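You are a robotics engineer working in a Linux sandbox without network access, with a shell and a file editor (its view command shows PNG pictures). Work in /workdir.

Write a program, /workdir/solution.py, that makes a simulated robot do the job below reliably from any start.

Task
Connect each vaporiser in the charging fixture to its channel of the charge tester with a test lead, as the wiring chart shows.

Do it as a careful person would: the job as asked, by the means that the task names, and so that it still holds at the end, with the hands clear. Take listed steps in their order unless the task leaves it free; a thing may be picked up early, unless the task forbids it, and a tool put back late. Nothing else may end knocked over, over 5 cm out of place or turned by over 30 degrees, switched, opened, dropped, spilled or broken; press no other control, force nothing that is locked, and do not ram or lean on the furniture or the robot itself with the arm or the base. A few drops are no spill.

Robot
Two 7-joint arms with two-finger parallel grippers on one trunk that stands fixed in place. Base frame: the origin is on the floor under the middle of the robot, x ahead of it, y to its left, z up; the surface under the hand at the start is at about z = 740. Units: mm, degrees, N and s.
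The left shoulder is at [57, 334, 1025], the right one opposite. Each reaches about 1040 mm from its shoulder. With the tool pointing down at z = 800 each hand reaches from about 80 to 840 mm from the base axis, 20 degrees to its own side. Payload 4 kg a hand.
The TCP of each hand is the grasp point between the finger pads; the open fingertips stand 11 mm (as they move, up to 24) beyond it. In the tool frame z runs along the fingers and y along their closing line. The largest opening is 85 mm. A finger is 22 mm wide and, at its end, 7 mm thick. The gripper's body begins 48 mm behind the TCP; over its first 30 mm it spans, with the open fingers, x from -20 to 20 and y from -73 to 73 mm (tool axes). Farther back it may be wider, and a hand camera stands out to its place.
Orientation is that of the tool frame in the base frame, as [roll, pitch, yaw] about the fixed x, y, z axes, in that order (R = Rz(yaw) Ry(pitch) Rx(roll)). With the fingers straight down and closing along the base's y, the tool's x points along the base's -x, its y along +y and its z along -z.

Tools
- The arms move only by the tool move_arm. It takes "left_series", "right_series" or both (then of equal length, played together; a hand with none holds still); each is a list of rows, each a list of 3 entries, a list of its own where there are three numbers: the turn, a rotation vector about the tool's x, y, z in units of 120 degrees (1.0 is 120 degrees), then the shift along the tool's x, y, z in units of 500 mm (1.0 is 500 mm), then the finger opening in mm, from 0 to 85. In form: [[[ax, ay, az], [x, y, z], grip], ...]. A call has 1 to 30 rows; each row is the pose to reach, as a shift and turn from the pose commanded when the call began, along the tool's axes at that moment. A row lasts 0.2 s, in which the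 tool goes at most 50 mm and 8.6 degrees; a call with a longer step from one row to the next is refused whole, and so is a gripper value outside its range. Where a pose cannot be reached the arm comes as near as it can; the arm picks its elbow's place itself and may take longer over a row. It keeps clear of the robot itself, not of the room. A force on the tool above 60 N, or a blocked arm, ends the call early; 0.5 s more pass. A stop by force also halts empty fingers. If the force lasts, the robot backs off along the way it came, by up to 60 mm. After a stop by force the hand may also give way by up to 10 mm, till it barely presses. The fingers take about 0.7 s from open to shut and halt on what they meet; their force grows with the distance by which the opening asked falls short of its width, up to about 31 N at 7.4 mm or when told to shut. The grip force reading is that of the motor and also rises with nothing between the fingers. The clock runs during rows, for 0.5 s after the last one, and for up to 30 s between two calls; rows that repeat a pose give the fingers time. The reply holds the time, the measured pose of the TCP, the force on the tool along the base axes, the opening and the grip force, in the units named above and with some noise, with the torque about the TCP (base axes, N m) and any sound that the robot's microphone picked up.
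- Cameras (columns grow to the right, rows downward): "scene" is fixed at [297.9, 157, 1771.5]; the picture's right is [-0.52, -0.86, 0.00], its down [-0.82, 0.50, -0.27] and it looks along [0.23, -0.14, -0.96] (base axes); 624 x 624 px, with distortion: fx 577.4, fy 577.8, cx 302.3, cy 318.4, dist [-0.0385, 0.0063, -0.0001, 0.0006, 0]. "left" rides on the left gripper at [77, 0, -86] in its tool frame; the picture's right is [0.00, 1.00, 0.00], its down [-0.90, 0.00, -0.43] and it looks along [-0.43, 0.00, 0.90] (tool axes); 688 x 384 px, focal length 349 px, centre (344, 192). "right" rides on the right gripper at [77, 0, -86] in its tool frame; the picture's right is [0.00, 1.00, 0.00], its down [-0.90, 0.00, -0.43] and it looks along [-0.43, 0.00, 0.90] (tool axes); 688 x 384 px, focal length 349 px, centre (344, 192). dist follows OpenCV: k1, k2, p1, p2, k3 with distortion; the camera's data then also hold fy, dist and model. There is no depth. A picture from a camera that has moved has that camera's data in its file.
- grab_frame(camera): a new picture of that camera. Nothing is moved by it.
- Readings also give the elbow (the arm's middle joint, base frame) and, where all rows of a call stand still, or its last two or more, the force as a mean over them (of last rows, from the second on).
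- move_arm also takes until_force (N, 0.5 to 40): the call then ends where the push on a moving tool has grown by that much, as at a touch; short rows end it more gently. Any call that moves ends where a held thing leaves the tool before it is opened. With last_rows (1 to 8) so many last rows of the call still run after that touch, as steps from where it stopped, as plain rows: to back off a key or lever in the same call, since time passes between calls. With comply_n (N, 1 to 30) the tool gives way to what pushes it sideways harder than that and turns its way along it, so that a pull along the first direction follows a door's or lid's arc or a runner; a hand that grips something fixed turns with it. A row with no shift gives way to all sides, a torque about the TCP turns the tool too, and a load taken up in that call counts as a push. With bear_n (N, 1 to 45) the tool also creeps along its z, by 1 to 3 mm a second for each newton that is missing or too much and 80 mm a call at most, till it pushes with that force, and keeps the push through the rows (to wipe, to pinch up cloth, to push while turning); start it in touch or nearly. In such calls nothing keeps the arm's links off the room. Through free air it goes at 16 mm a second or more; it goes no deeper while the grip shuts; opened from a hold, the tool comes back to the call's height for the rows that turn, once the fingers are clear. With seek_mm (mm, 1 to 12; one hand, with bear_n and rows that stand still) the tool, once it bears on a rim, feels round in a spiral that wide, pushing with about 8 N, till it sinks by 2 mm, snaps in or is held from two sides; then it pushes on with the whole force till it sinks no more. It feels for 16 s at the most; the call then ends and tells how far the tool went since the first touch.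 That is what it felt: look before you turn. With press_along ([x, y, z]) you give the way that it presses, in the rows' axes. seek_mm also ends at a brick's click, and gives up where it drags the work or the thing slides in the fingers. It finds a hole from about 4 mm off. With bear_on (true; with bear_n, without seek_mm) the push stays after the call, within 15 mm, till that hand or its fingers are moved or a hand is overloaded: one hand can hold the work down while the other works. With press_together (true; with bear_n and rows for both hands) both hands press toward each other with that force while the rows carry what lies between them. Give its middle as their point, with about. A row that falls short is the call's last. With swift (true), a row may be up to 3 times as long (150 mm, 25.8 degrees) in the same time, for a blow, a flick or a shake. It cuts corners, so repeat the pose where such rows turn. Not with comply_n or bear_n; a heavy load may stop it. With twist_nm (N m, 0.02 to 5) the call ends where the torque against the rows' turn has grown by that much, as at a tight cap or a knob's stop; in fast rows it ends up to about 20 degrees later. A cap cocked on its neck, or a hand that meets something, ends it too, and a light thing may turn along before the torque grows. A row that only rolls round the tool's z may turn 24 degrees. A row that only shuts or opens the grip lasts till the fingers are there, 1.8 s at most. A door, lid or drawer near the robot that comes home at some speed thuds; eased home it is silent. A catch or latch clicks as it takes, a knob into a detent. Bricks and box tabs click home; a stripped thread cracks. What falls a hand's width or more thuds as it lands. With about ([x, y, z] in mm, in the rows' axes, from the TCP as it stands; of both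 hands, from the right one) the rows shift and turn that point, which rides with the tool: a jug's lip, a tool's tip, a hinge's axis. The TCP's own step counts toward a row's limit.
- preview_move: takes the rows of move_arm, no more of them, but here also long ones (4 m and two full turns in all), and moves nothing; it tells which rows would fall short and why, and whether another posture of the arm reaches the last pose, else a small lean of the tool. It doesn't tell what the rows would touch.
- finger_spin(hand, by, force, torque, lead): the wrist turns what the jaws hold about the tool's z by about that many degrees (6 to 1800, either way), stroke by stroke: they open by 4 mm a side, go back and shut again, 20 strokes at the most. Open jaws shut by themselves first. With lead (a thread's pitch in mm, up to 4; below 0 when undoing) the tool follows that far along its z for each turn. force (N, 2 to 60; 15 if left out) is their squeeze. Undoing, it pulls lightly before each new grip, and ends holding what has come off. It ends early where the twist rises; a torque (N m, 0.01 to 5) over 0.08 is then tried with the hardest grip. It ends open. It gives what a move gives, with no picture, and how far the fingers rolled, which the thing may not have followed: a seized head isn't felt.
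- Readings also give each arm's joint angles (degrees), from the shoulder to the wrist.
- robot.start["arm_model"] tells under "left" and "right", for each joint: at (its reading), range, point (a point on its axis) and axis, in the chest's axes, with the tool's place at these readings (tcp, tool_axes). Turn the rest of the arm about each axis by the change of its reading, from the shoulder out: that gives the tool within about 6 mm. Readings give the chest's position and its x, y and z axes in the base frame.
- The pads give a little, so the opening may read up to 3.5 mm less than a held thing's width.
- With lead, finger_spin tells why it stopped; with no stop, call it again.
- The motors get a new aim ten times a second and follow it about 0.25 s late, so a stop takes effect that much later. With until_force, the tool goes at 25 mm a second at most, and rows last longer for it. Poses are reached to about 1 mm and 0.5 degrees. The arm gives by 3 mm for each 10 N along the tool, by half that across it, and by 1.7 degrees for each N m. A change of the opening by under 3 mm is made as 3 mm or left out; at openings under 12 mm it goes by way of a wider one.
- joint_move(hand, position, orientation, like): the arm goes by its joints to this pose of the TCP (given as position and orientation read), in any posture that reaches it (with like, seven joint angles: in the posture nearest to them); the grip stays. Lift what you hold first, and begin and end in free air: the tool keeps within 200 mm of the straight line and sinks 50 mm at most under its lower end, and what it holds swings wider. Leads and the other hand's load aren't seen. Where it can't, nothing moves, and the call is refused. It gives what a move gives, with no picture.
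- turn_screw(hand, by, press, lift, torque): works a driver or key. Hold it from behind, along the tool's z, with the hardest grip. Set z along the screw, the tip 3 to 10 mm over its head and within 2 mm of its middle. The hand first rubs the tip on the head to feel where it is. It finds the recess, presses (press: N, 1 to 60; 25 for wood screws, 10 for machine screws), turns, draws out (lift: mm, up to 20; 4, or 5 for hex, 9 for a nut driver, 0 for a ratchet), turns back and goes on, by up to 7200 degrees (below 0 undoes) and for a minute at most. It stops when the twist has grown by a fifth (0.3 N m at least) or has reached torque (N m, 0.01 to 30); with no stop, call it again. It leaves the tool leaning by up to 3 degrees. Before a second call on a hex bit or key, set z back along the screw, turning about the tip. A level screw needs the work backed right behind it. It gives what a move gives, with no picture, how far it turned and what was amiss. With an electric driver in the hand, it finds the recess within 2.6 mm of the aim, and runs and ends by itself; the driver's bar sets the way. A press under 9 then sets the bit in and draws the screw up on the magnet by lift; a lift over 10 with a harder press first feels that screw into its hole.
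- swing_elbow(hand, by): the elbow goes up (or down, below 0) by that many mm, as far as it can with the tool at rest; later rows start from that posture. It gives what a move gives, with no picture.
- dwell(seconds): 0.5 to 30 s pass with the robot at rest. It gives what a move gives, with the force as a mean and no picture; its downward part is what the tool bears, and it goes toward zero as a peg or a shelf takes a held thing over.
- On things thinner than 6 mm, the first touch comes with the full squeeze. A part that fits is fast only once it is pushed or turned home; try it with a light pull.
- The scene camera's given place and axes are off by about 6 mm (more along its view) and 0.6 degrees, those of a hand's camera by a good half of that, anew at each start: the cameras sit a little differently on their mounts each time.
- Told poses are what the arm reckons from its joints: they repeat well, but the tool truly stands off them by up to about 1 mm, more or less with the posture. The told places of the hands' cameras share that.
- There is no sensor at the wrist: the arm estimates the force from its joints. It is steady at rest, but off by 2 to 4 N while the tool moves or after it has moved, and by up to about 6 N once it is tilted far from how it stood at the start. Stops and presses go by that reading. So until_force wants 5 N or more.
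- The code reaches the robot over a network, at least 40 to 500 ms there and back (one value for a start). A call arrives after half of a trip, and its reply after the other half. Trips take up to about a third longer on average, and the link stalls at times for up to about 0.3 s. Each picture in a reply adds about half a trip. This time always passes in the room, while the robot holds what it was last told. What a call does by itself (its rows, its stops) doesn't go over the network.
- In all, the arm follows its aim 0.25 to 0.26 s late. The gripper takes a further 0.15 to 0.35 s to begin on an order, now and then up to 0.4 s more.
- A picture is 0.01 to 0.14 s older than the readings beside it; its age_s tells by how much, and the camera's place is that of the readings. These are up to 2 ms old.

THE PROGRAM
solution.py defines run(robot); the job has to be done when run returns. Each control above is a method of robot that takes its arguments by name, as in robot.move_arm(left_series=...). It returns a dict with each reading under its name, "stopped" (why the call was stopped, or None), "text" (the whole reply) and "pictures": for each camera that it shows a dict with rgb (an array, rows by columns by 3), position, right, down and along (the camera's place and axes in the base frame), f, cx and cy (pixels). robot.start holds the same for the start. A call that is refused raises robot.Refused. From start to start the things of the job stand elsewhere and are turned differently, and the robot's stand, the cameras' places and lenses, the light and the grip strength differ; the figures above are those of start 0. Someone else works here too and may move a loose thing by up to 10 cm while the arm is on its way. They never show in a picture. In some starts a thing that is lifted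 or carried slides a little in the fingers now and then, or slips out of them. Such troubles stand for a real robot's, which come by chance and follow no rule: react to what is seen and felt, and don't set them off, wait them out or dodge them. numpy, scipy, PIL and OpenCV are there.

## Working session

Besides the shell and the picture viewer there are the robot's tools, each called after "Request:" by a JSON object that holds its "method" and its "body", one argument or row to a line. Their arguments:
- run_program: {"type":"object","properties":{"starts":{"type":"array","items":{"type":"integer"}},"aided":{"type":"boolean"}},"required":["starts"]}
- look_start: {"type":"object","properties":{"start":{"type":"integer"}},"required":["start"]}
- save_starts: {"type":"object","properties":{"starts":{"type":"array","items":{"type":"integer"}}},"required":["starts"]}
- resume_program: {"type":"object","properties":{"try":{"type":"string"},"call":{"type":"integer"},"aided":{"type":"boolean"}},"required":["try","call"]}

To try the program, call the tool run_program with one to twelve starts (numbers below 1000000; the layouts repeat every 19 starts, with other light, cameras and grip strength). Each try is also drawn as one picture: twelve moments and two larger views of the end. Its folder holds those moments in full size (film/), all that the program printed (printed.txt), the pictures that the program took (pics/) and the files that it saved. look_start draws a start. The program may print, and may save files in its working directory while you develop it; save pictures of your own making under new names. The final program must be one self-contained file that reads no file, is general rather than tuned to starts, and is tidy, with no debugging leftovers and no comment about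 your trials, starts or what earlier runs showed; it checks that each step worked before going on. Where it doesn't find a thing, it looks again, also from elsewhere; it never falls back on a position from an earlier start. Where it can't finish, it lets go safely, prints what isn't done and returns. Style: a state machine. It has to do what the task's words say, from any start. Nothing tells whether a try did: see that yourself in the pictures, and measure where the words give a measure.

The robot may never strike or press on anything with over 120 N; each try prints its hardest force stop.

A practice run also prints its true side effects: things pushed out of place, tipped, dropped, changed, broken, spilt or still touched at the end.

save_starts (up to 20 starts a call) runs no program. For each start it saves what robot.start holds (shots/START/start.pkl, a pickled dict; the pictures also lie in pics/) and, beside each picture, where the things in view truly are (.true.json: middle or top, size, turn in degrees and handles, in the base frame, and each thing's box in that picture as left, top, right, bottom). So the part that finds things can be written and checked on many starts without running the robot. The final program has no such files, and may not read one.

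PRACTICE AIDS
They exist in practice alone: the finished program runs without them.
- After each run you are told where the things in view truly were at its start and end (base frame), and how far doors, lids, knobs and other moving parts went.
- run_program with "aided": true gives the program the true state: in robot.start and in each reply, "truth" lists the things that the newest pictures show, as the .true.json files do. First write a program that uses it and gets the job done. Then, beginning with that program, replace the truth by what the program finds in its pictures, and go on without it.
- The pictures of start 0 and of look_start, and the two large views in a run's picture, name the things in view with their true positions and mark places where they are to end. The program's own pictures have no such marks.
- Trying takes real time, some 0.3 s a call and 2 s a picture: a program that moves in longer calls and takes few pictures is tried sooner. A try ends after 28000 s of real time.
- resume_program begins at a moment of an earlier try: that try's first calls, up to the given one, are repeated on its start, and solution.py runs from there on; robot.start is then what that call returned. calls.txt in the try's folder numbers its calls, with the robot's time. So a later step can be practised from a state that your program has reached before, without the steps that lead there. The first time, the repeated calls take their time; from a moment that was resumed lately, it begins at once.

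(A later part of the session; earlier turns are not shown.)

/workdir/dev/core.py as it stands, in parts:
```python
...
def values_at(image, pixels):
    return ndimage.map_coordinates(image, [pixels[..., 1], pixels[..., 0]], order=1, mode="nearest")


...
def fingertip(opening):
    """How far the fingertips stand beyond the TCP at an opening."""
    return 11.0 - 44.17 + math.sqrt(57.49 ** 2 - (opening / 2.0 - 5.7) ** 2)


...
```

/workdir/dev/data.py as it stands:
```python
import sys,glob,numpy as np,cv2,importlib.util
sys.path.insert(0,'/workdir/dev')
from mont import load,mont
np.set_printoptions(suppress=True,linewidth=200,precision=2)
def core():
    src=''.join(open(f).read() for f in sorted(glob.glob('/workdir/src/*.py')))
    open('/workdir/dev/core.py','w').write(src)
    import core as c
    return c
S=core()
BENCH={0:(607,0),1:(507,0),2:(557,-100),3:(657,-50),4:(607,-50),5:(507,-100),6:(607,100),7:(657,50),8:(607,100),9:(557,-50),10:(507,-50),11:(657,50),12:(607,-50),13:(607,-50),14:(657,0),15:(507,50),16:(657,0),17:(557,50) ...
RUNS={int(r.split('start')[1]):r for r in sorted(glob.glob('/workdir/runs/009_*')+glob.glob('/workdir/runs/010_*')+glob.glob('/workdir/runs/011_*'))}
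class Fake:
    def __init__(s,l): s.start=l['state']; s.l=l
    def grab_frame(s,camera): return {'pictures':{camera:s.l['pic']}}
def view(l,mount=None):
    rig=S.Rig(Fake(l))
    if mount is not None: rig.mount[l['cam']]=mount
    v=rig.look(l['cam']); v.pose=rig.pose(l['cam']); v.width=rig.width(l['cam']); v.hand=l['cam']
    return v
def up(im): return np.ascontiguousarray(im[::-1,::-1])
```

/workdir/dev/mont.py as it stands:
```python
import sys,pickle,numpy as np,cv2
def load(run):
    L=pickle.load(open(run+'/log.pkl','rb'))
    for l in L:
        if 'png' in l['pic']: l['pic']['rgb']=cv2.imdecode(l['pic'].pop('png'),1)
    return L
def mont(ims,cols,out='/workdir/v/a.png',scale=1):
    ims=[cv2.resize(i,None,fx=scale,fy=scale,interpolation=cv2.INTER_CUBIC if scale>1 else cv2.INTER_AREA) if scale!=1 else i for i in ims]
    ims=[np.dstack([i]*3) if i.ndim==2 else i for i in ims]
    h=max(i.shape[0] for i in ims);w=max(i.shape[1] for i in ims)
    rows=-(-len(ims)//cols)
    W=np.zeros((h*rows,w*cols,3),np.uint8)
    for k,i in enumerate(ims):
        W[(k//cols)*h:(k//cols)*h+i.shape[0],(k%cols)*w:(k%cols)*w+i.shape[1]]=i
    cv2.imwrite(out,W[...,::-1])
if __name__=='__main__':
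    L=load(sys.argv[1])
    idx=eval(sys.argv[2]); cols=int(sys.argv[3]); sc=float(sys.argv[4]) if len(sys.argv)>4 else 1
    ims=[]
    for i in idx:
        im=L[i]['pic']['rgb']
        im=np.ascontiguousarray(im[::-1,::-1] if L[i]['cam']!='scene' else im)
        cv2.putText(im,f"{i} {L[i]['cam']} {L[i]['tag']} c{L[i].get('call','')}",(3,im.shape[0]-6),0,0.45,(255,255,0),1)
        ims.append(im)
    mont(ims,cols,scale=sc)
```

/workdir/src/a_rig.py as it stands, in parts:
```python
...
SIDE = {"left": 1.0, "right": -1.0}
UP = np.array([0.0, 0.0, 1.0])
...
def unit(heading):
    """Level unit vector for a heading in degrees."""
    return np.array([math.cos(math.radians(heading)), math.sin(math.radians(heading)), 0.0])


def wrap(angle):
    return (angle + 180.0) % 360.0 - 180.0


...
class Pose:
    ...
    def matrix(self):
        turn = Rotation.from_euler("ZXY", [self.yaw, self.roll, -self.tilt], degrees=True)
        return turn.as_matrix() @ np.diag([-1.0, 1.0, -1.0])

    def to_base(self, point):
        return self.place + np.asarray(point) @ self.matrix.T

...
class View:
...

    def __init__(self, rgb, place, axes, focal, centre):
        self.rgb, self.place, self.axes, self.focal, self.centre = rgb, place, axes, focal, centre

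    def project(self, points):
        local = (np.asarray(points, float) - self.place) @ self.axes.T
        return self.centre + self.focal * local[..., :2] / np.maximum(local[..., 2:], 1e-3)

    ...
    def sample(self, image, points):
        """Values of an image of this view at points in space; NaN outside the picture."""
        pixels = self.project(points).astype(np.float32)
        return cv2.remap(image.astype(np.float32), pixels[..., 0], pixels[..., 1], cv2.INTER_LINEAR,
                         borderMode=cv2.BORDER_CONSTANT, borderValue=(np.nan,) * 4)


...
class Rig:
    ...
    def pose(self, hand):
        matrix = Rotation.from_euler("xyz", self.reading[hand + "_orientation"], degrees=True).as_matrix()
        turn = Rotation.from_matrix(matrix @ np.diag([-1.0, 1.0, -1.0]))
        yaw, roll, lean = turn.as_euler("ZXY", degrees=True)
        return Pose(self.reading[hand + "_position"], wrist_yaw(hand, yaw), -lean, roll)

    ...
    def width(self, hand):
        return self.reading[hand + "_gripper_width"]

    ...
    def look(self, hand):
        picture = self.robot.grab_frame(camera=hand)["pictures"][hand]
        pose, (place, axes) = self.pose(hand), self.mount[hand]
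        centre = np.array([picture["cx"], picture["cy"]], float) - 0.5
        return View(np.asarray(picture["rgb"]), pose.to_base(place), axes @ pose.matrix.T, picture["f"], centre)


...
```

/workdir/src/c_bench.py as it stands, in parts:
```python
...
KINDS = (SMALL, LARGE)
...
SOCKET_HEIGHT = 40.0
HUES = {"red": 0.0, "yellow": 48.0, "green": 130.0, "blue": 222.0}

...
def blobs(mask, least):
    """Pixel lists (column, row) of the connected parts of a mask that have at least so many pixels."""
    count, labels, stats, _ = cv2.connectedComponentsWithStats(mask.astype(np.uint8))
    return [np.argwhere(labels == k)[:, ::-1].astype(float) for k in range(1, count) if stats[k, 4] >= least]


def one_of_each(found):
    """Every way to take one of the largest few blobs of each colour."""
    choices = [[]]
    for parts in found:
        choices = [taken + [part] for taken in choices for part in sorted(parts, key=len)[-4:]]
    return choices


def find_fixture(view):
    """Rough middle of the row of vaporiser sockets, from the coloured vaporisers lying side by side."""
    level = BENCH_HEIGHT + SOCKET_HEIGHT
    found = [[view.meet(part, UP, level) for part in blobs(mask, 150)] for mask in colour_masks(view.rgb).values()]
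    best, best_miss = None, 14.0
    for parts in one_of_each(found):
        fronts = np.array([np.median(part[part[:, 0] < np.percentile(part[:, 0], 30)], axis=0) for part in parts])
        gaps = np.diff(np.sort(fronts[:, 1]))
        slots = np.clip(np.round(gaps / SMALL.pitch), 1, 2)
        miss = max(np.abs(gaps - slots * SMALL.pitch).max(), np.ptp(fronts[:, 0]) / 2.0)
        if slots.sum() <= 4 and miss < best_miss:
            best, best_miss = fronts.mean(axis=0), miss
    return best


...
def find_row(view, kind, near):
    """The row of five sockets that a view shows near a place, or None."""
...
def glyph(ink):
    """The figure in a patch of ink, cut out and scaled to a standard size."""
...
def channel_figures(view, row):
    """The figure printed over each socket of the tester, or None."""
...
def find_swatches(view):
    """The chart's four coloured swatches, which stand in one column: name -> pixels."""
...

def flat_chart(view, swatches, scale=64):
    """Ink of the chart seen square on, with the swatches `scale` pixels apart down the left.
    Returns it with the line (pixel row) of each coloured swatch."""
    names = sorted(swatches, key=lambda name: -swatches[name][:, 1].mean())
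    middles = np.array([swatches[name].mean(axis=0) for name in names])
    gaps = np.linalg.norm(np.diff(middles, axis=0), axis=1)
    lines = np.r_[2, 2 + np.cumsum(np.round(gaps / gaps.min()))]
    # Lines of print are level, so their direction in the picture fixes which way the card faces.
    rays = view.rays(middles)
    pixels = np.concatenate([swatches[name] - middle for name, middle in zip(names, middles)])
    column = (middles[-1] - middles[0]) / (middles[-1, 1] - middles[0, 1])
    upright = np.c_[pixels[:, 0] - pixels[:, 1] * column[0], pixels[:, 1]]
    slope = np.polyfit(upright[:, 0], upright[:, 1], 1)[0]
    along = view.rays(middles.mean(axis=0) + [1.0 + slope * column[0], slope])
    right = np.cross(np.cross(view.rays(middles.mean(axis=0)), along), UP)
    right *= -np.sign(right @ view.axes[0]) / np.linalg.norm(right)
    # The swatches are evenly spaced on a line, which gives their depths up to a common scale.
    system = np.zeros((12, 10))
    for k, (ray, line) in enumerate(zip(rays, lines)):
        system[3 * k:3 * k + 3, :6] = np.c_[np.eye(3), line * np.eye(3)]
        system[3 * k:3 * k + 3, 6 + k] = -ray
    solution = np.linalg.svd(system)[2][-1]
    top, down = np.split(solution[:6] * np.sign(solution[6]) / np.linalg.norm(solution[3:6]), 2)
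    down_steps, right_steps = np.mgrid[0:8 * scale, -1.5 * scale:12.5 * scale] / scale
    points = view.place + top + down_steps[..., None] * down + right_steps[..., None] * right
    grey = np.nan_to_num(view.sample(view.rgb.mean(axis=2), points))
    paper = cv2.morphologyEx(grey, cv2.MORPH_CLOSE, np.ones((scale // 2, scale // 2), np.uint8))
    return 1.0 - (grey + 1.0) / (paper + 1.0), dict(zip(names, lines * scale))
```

View /workdir/v/a.png

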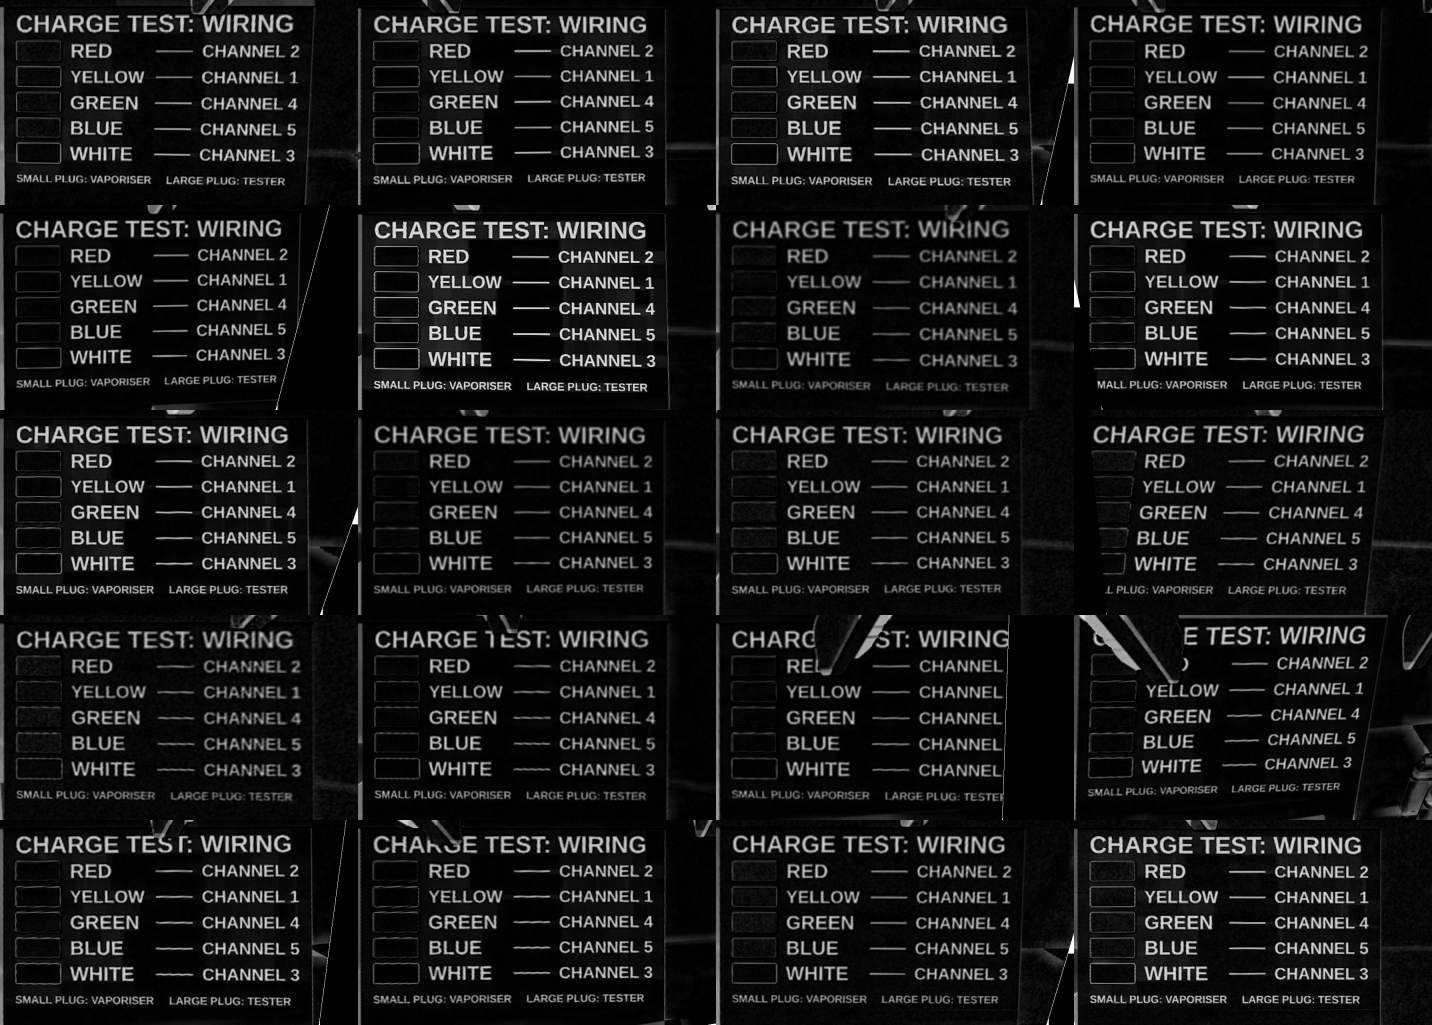

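```bash
cd /workdir; python3 - <<'E'
s=open('src/c_bench.py').read()
s=s.replace('''    best, best_miss = None, 14.0
    for parts in one_of_each(found):
''','''    for parts in sorted(one_of_each(found), key=lambda parts: -sum(map(len, parts))):
''')
s=s.replace('''        if slots.sum() <= 4 and miss < best_miss:
            best, best_miss = fronts.mean(axis=0), miss
    return best
''','''        if slots.sum() <= 4 and miss < 14.0:
            return fronts.mean(axis=0)
    return None
''')
s+='''

def last_figure(ink, start, dash):
    """The figure that ends the chart line running from `start` through a dash, or None."""
    slope = (dash[:, 1].mean() - start[1]) / (dash[:, 0].mean() - start[0])
    rows, columns = np.mgrid[-26:27, dash[:, 0].max() + 6:ink.shape[1]]
    strip = values_at(ink, np.stack([columns, rows + start[1] + slope * (columns - start[0])], axis=-1))
    inked = np.flatnonzero(strip.max(axis=0) > 0.5 * strip[:, :120].max())
    ends = np.flatnonzero(np.diff(inked, append=10000) > 22)
    inked = inked[:ends[0] + 1]
    spaces = np.flatnonzero(np.diff(inked) > 5)
    if not len(spaces):
        return None
    first, last = inked[spaces[-1] + 1], inked[-1]
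    return glyph(strip[:, first - 2:last + 3]) if 6 <= last - first <= 32 else None


def read_chart(view, figures):
    """Colour name -> index of the tester socket that bears the same figure, or None."""
    swatches = find_swatches(view)
    if swatches is None:
        return None
    ink, starts = flat_chart(view, swatches)
    strokes = blobs(ink > 0.4 * np.percentile(ink[100:400, 170:700], 98), 100)
    dashes = [part for part in strokes if np.ptp(part[:, 0]) > 55 and np.ptp(part[:, 1]) < 16
              and 330 < part[:, 0].mean() < 530]
    spare = {round(dash[:, 1].mean() / LINE) * LINE for dash in dashes} - {start[1] for start in starts.values()}
    if len(dashes) != 5 or len(spare) != 1:
        return None
    starts["white"] = (starts["red"][0], spare.pop())
    read = [last_figure(ink, start, min(dashes, key=lambda dash: abs(dash[:, 1].mean() - start[1])))
            for start in starts.values()]
    if any(figure is None for figure in read):
        return None
    likeness = np.array(read) @ figures.T
    channels = likeness.argmax(axis=1)
    if len(set(channels)) < 5 or likeness.max(axis=1).min() < 0.6:
        return None
    return dict(zip(starts, channels.tolist()))
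'''
s=s.replace('''def flat_chart(view, swatches, scale=64):
    """Ink of the chart seen square on, with the swatches `scale` pixels apart down the left.
    Returns it with the line (pixel row) of each coloured swatch."""''','''def flat_chart(view, swatches):
    """Ink of the chart seen square on, its lines LINE pixels apart, and the pixel of each swatch in it."""''')
s=s.replace("np.mgrid[0:8 * scale, -1.5 * scale:12.5 * scale] / scale","np.mgrid[0:8 * LINE, -1.5 * LINE:12.5 * LINE] / LINE")
s=s.replace("np.ones((scale // 2, scale // 2), np.uint8)","np.ones((LINE // 2, LINE // 2), np.uint8)")
s=s.replace("dict(zip(names, lines * scale))","{name: (1.5 * LINE, line * LINE) for name, line in zip(names, lines)}")
s=s.replace('''HUES = {''','''LINE = 64
HUES = {''')
open('src/c_bench.py','w').write(s)
s=open('src/a_rig.py').read()
s=s.replace('''    def __init__(self, rgb, place, axes, focal, centre):
        self.rgb, self.place, self.axes, self.focal, self.centre = rgb, place, axes, focal, centre
''','''    def __init__(self, rgb, place, axes, focal, centre, tool=None, opening=None):
        self.rgb, self.place, self.axes, self.focal, self.centre = rgb, place, axes, focal, centre
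        self.tool, self.opening = tool, opening
''')
s=s.replace('''axes @ pose.matrix.T, picture["f"], centre)''','''axes @ pose.matrix.T, picture["f"], centre,
                    pose, self.width(hand))''')
open('src/a_rig.py','w').write(s)
E
cat > src/d_leads.py <<'E'


# ---------------------------------------------------------------- leads on the mat

RELIEF = 9.0            # length of the sleeve behind a plug's body
CABLE = 3.5
CABLE_LENGTH = 424.0    # from sleeve to sleeve


@dataclass
class Plug:
    """A plug lying flat; its place is the middle of its body and its heading that of its nose."""
    kind: Kind
    place: np.ndarray
    heading: float
    score: float = 0.0

    def point(self, ahead, left=0.0):
        return self.place + np.multiply.outer(ahead, unit(self.heading)) + np.multiply.outer(left, unit(self.heading + 90.0))

    @property
    def tail(self):
        return self.point(-self.kind.length / 2.0 - RELIEF)


def unhidden(view):
    """Pixels that the hand's own fingers leave free."""
    tip, half = fingertip(view.opening), view.opening / 2.0
    corners = view.project(view.tool.to_base([[-11, -half, tip], [-11, half, tip], [11, 0, tip]]))
    rows, columns = np.indices(view.rgb.shape[:2])
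    return (rows < corners[2, 1] - 4) | ((columns > corners[0, 0] + 1) & (columns < corners[1, 0] - 1))


def whiteness(view):
    """0 on the green mat and 1 on a lead or any other pale thing."""
    red, green, _ = cv2.split(cv2.GaussianBlur(view.rgb.astype(np.float32), (0, 0), 0.6) + 6.0)
    tint = np.log(green / red)
    middle = (slice(20, 240), slice(190, 500))
    mat_tint, mat_green = np.percentile(tint[middle], 65), np.median(green[middle])
    return np.clip((mat_tint - tint - 0.07) / 0.2, 0.0, 1.0) * np.clip((green / mat_green - 0.3) / 0.2, 0.0, 1.0)


def plug_probes(kind, slant):
    """Points (ahead, left, up, from the body's middle) that must look white (+) or not (-), with weights.
    `slant` is the direction from the camera, in the same axes, per unit of depth."""
    half_length, half_width = kind.length / 2.0, kind.width / 2.0
    swell = 0.36 * kind.height * np.abs(slant)
    long, wide, tip = half_length + swell[0], half_width + swell[1], half_length + kind.nose + abs(slant[0])
    groups = []

    def add(weight, aheads, lefts):
        points = np.array([(a, side * left, 0.0) for a in aheads for left in lefts for side in (-1.0, 1.0)])
        groups.append(np.c_[points, np.full(len(points), weight / len(points))])

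    body = np.linspace(2.0 - half_length, half_length - 2.0, 7)
    add(0.15, body, [0.5 * half_width])
    add(0.3, body, [wide - 1.0])
    add(-0.3, body, [wide + 1.0])
    add(0.12, [1.0 - long], [4.2, half_width - 1.5])
    add(-0.2, [-long - 1.0, -long - 4.0], [4.6, half_width - 1.0])
    add(0.12, -half_length - np.array([3.0, 7.0, 11.0, 14.0]), [0.5])
    add(0.2, [tip - 1.0, tip - 3.5], [1.0, kind.nose_width / 2.0 - 1.5])
    add(-0.16, [tip + 1.0], [1.0, kind.nose_width / 2.0 - 1.5])
    add(-0.08, [tip + 4.0], [0.5])
    return np.concatenate(groups)


def fit_plug(view, white, kind, near, headings, reach):
    """The plug of this kind that best fits a whiteness image around a place; a perfect fit scores 1."""
    def best_of(plug, turns, shifts):
        best = Plug(kind, plug.place, plug.heading, -9.0)
        for heading in plug.heading + turns:
            axes = np.array([unit(heading), unit(heading + 90.0), UP])
            ray = axes @ (plug.place - view.place)
            probes = plug_probes(kind, ray[:2] / -ray[2])
            places = plug.place + np.array([(a, b, 0.0) for a in shifts for b in shifts]) @ axes
            seen = values_at(white, view.project(places[:, None] + probes[:, :3] @ axes))
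            scores = 1.0 - np.abs(seen - (probes[:, 3] > 0)) @ np.abs(probes[:, 3])
            if scores.max() > best.score:
                best = Plug(kind, places[scores.argmax()], heading, scores.max())
        return best

    plug = best_of(Plug(kind, near, 0.0), np.asarray(headings, float), np.arange(-reach, reach + 0.1, 1.0))
    plug = best_of(plug, np.arange(-6.0, 6.1, 2.0), np.arange(-1.5, 1.6, 0.5))
    return best_of(plug, np.arange(-1.5, 1.6, 0.5), np.arange(-0.6, 0.61, 0.2))


class MatMap:
    """Top view of the mat at one millimetre a cell, pieced together from views that look straight down."""

    def __init__(self, views, low, high, level):
        self.low, self.level = np.array(low, float), level
        cells = np.moveaxis(np.mgrid[low[0]:high[0], low[1]:high[1]], 0, -1)
        points = np.dstack([cells, np.full(cells.shape[:2], level + 2.5)])
        self.views, self.whites = views, [whiteness(view) for view in views]
        layers, faults = [], []
        for view, white in zip(views, self.whites):
            red = cv2.GaussianBlur(view.rgb[..., 0].astype(np.float32), (0, 0), 0.6)
            shine = red / (cv2.medianBlur(view.rgb[..., 0].copy(), 31) + 5.0)
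            green = view.rgb[..., 1] / np.median(view.rgb[20:240, 190:500, 1])
            layer = view.sample(np.dstack([white, shine, green, unhidden(view)]), points)
            layers.append(np.nan_to_num(layer))
            faults.append(np.where(layer[..., 3] > 0.99, np.abs(view.project(points)[..., 1] - 135.0), np.inf))
        self.source = np.argmin(faults, axis=0)
        self.seen = np.isfinite(np.min(faults, axis=0))
        layer = np.take_along_axis(np.array(layers), self.source[None, ..., None], axis=0)[0] * self.seen[..., None]
        self.white, self.shine = layer[..., 0], layer[..., 1]
        self.bare = self.seen & (self.white < 0.3) & (layer[..., 2] > 0.45)
        self.mat = self._mat()

    def _mat(self):
        """The cells of the mat itself, with whatever thin things lie on it."""
        disc = cv2.getStructuringElement(cv2.MORPH_ELLIPSE, (35, 35))
        bare = cv2.morphologyEx(self.bare.astype(np.uint8), cv2.MORPH_OPEN, np.ones((3, 3), np.uint8))
        return cv2.morphologyEx(np.pad(bare, 20), cv2.MORPH_CLOSE, disc)[20:-20, 20:-20] > 0

    def at(self, layer, points):
        cells = np.asarray(points)[..., :2] - self.low
        return ndimage.map_coordinates(layer.astype(np.float32, copy=False), [cells[..., 0], cells[..., 1]], order=1)

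    def plugs(self):
        """The plugs that lie flat on the mat, best fits first."""
        depth = cv2.distanceTransform(((self.white > 0.5) & self.seen).astype(np.uint8), cv2.DIST_L2, 5)
        depth = cv2.GaussianBlur(depth, (0, 0), 2.0) * self.mat
        peaks = np.argwhere((depth == ndimage.maximum_filter(depth, 9)) & (depth > 4.2) & (depth < 16.0))
        fits = []
        for cell in sorted(map(tuple, peaks), key=lambda cell: -depth[cell])[:40]:
            view, white = self.views[self.source[cell]], self.whites[self.source[cell]]
            near = self.low + cell
            if all(np.linalg.norm(plug.place[:2] - near) > 10.0 or plug.score < 0.75 for plug in fits):
                fits += [fit_plug(view, white, kind, np.r_[near, self.level + kind.height / 2.0], range(0, 360, 10), 6.0)
                         for kind in KINDS]
        plugs = []
        for plug in sorted(fits, key=lambda plug: -plug.score):
            if plug.score > 0.55 and all(np.linalg.norm(plug.place - other.place) > 12.0 for other in plugs):
                plugs.append(plug)
        return plugs

    def trace(self, plug, ends):
        """Follows every smooth white line from a plug for the length of a cable.
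        Returns, for each of the plugs `ends`, the cost of the best way there and its points."""
        stride, turns = 3.0, np.array([0.0, 3.5, -3.5, 8.0, -8.0, 14.0, -14.0, 22.0, -22.0])
        ridge = cv2.GaussianBlur(self.white * np.clip((self.shine - 1.05) / 0.45, 0.3, 1.0), (0, 0), 0.8)
        ridge = np.minimum(ridge / 0.8, 1.0)
        places, headings, costs = plug.tail[None, :2], np.array([plug.heading + 180.0]), np.zeros(1)
        history, results = [], [(np.inf, None)] * len(ends)
        for count in range(1, int((CABLE_LENGTH + 25.0) / stride)):
            parents = np.repeat(np.arange(len(costs)), len(turns))
            turn = np.tile(turns, len(costs))
            headings = headings[parents] + turn
            places = places[parents] + stride * np.c_[np.cos(np.radians(headings)), np.sin(np.radians(headings))]
            costs = costs[parents] + 1.0 - self.at(ridge, places) + (turn / 18.0) ** 2
            order = np.argsort(costs)[:6000]
            keys = np.round(np.c_[places[order] / 1.2, headings[order] / 6.0]) @ [1e6, 1e3, 1.0]
            keep = order[np.sort(np.unique(keys, return_index=True)[1])[:1200]]
            places, headings, costs = places[keep], headings[keep], costs[keep]
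            history.append((places, parents[keep]))
            if count * stride > CABLE_LENGTH - 60.0:
                for k, end in enumerate(ends):
                    gaps = end.tail[:2] - places
                    length = count * stride + gaps @ unit(end.heading)[:2]
                    total = (costs + (np.linalg.norm(gaps, axis=1) / 2.5) ** 2 + (wrap(headings - end.heading) / 20.0) ** 2
                             + 12.0 * np.log1p(((length - CABLE_LENGTH) / 12.0) ** 2))
                    if total.min() < results[k][0]:
                        results[k] = (total.min(), self._way_back(history, total.argmin()))
        return results

    @staticmethod
    def _way_back(history, index):
        points = []
        for places, parents in reversed(history):
            points.append(places[index])
            index = parents[index]
        return np.array(points[::-1])
E
cat > /tmp/t.py <<'E'
from data import *
import pickle,time
from scipy import optimize
M=pickle.load(open('dev/mounts.pkl','rb')); E=[]; ims=[]
for s in range(19):
    L=load(RUNS[s]); F,y0=BENCH[s]
    v=view(L[7],M[s,'right']); r=S.find_row(v,S.LARGE,np.array([F,y0-95,780.])); fig=S.channel_figures(v,r)
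    ch=[S.read_chart(view(L[i]),fig) for i in (2,3)]
    ch=[c if c is None else (c=={'red':1,'yellow':0,'green':3,'blue':4,'white':2}) for c in ch]
    if s==17: continue
    t=time.time(); vs=[view(l,M[s,l['cam']]) for l in L if l['tag']=='survey']
    m=S.MatMap(vs,(F-340,y0-430),(F+30,y0+400),738.7); t1=time.time()-t
    P=m.plugs(); t2=time.time()-t
    T={}
    for l in L:
        for q in l['truth']:
            if 'plug' in q['name']: T[tuple(q['centre'])]=q
    err=[]
    for p in P:
        q=min(T.values(),key=lambda q:np.linalg.norm(p.place-q['centre']))
        c=np.array(q['centre'])+(1 if p.kind is S.SMALL else 0)*S.unit(q['yaw']+90); d=p.place-c
        if np.linalg.norm(d[:2])>4 or q['name'][:5]!=p.kind.name or abs(S.wrap(p.heading-q['yaw']-90))>5: print('   BAD',p,q['centre'],q['yaw'])
        else:
            vv=m.views[m.source[tuple((p.place[:2]-m.low).astype(int))]]
            E.append(np.r_[d[0],d[1]*S.SIDE[p.kind.hand],S.wrap(p.heading-q['yaw']-90),(p.place-vv.place)[0]/205,(p.place-vv.place)[1]/205*S.SIDE[p.kind.hand],p.kind is S.SMALL])
    sm=[p for p in P if p.kind is S.SMALL]; lg=[p for p in P if p.kind is S.LARGE]
    R=[m.trace(p,lg) for p in sm]; C=np.minimum(np.array([[c for c,_ in r] for r in R]),200); a,b=optimize.linear_sum_assignment(C)
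    print(s,ch,len(sm),len(lg),np.array([p.score for p in P]),np.round([t1,t2,time.time()-t],1),C[a,b].round(),[int(np.sort(C[i])[1]) for i in a],[round(np.linalg.norm(sm[i].place-lg[j].place)) for i,j in zip(a,b)],[round(np.linalg.norm(np.diff(np.vstack([sm[i].tail[:2],R[i][j][1][:-1],lg[j].tail[:2]]),axis=0),axis=1).sum()) for i,j in zip(a,b) if R[i][j][1] is not None])
    im=np.dstack([m.white*200,m.white*200,m.white*200+m.mat*55]).astype(np.uint8)
    for k,(i,j) in enumerate(zip(a,b)):
        if R[i][j][1] is not None: cv2.polylines(im,[(R[i][j][1]-m.low)[:,::-1].astype(np.int32)],False,[(255,0,0),(0,255,0),(255,255,0),(255,0,255),(0,255,255)][k%5],1)
    im=up(im); cv2.putText(im,str(s),(50,25),0,0.8,(255,255,0),2); ims.append(im)
E=np.array(E); print(E.mean(0),E.std(0)); print(np.polyfit(E[:,3],E[:,0],1),np.polyfit(E[:,4],E[:,1],1),E[E[:,5]>0].mean(0))
mont([ims[i] for i in (1,4,5,7,8,10,16,17)],2)
E
./py /tmp/t.py
```

```text
0 [True, True] 5 5 [1.   1.   0.99 0.98 0.98 0.97 0.97 0.97 0.97 0.97] [0.3 1.1 2.1] [3. 4. 4. 3. 3.] [133, 12, 64, 19, 200] [460, 459, 459, 456, 459] [422, 421, 421, 420, 420]
1 [True, True] 5 5 [1.   0.99 0.99 0.99 0.98 0.98 0.98 0.96 0.96 0.94] [0.2 1.1 2.1] [3. 4. 4. 3. 4.] [7, 200, 200, 3, 13] [453, 458, 459, 459, 459] [422, 420, 419, 422, 421]
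2 [None, True] 5 5 [1.   1.   0.99 0.99 0.99 0.99 0.98 0.98 0.97 0.97] [0.2 1.1 2.1] [4. 5. 4. 4. 5.] [200, 200, 154, 200, 200] [457, 440, 447, 452, 459] [420, 421, 420, 420, 419]
3 [None, None] 5 5 [1.   0.99 0.99 0.98 0.98 0.98 0.94 0.93 0.92 0.86] [0.2 1.  2.1] [4. 4. 3. 3. 3.] [117, 200, 200, 187, 200] [458, 459, 458, 459, 459] [420, 419, 420, 421, 420]
4 [None, True] 5 5 [0.99 0.99 0.99 0.98 0.93 0.92 0.92 0.89 0.79 0.74] [0.2 1.1 2.1] [5. 6. 6. 4. 5.] [141, 125, 200, 200, 107] [457, 457, 455, 457, 456] [418, 417, 419, 419, 419]
5 [True, True] 5 5 [0.97 0.97 0.96 0.96 0.95 0.94 0.93 0.9  0.86 0.85] [0.2 0.9 1.9] [3. 4. 4. 5. 4.] [200, 8, 16, 125, 56] [458, 458, 454, 447, 458] [420, 419, 424, 419, 419]
6 [True, True] 5 5 [0.99 0.98 0.97 0.97 0.97 0.97 0.96 0.96 0.95 0.94] [0.2 1.  2. ] [4. 3. 4. 4. 3.] [200, 200, 200, 57, 200] [459, 459, 459, 459, 459] [421, 421, 418, 419, 421]
7 [None, None] 4 5 [0.99 0.98 0.97 0.96 0.96 0.94 0.94 0.91 0.89] [0.2 0.8 1.7] [5. 7. 3. 4.] [29, 200, 200, 19] [457, 457, 458, 456] [419, 420, 421, 418]
8 [True, True] 5 5 [0.99 0.99 0.99 0.98 0.97 0.97 0.96 0.96 0.91 0.75] [0.2 1.  2. ] [5. 3. 4. 9. 5.] [165, 200, 200, 200, 90] [458, 459, 458, 456, 455] [420, 420, 420, 421, 419]
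9 [True, True] 5 5 [0.99 0.98 0.98 0.98 0.98 0.98 0.98 0.97 0.96 0.96] [0.2 1.  2. ] [4. 4. 3. 3. 3.] [63, 6, 200, 200, 111] [458, 455, 459, 458, 460] [420, 420, 421, 421, 420]
10 [None, True] 5 5 [1.   0.99 0.98 0.97 0.97 0.97 0.95 0.92 0.91 0.86] [0.2 0.9 2. ] [5. 4. 5. 5. 4.] [9, 200, 100, 21, 200] [456, 455, 457, 447, 458] [419, 420, 419, 417, 420]
11 [None, True] 5 5 [0.98 0.98 0.98 0.98 0.98 0.97 0.96 0.96 0.94 0.79] [0.2 1.  2.1] [5. 4. 4. 5. 4.] [200, 200, 200, 200, 176] [457, 458, 458, 457, 458] [418, 420, 419, 418, 420]
12 [True, True] 5 5 [0.99 0.99 0.98 0.98 0.98 0.98 0.97 0.96 0.91 0.89] [0.2 1.  2.1] [4. 3. 4. 3. 4.] [194, 167, 200, 200, 178] [459, 460, 459, 460, 459] [422, 421, 421, 421, 419]
13 [True, True] 5 5 [0.99 0.98 0.98 0.98 0.97 0.97 0.97 0.97 0.9  0.9 ] [0.2 1.1 2.1] [4. 4. 3. 3. 4.] [200, 200, 200, 198, 45] [459, 459, 459, 460, 460] [420, 420, 420, 420, 421]
14 [None, True] 5 5 [0.96 0.96 0.96 0.95 0.95 0.95 0.95 0.94 0.91 0.89] [0.2 1.  2.1] [4. 3. 4. 3. 3.] [200, 200, 200, 167, 200] [458, 460, 456, 459, 460] [421, 420, 420, 421, 421]
15 [True, None] 5 5 [0.99 0.99 0.97 0.97 0.97 0.96 0.96 0.96 0.95 0.95] [0.2 1.1 2.2] [3. 3. 4. 3. 4.] [200, 200, 200, 200, 200] [459, 459, 459, 459, 459] [421, 421, 419, 420, 421]
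16 [True, None] 5 5 [1.   1.   0.99 0.99 0.98 0.98 0.97 0.96 0.92 0.92] [0.2 0.9 2. ] [5. 5. 4. 4. 6.] [200, 24, 32, 15, 26] [457, 456, 458, 450, 457] [419, 419, 420, 419, 418]
18 [None, None] 4 5 [0.99 0.99 0.99 0.98 0.97 0.92 0.91 0.91 0.87] [0.2 0.9 1.7] [4. 5. 5. 4.] [200, 186, 200, 200] [458, 453, 458, 458] [421, 420, 419, 421]
[-0.09 -1.06  0.01  0.01 -0.16  0.49] [0.83 0.64 0.64 0.37 0.17 0.5 ]
[ 1.23 -0.11] [ 0.87 -0.92] [-0.06 -1.1   0.11  0.01 -0.12  1.  ]
```

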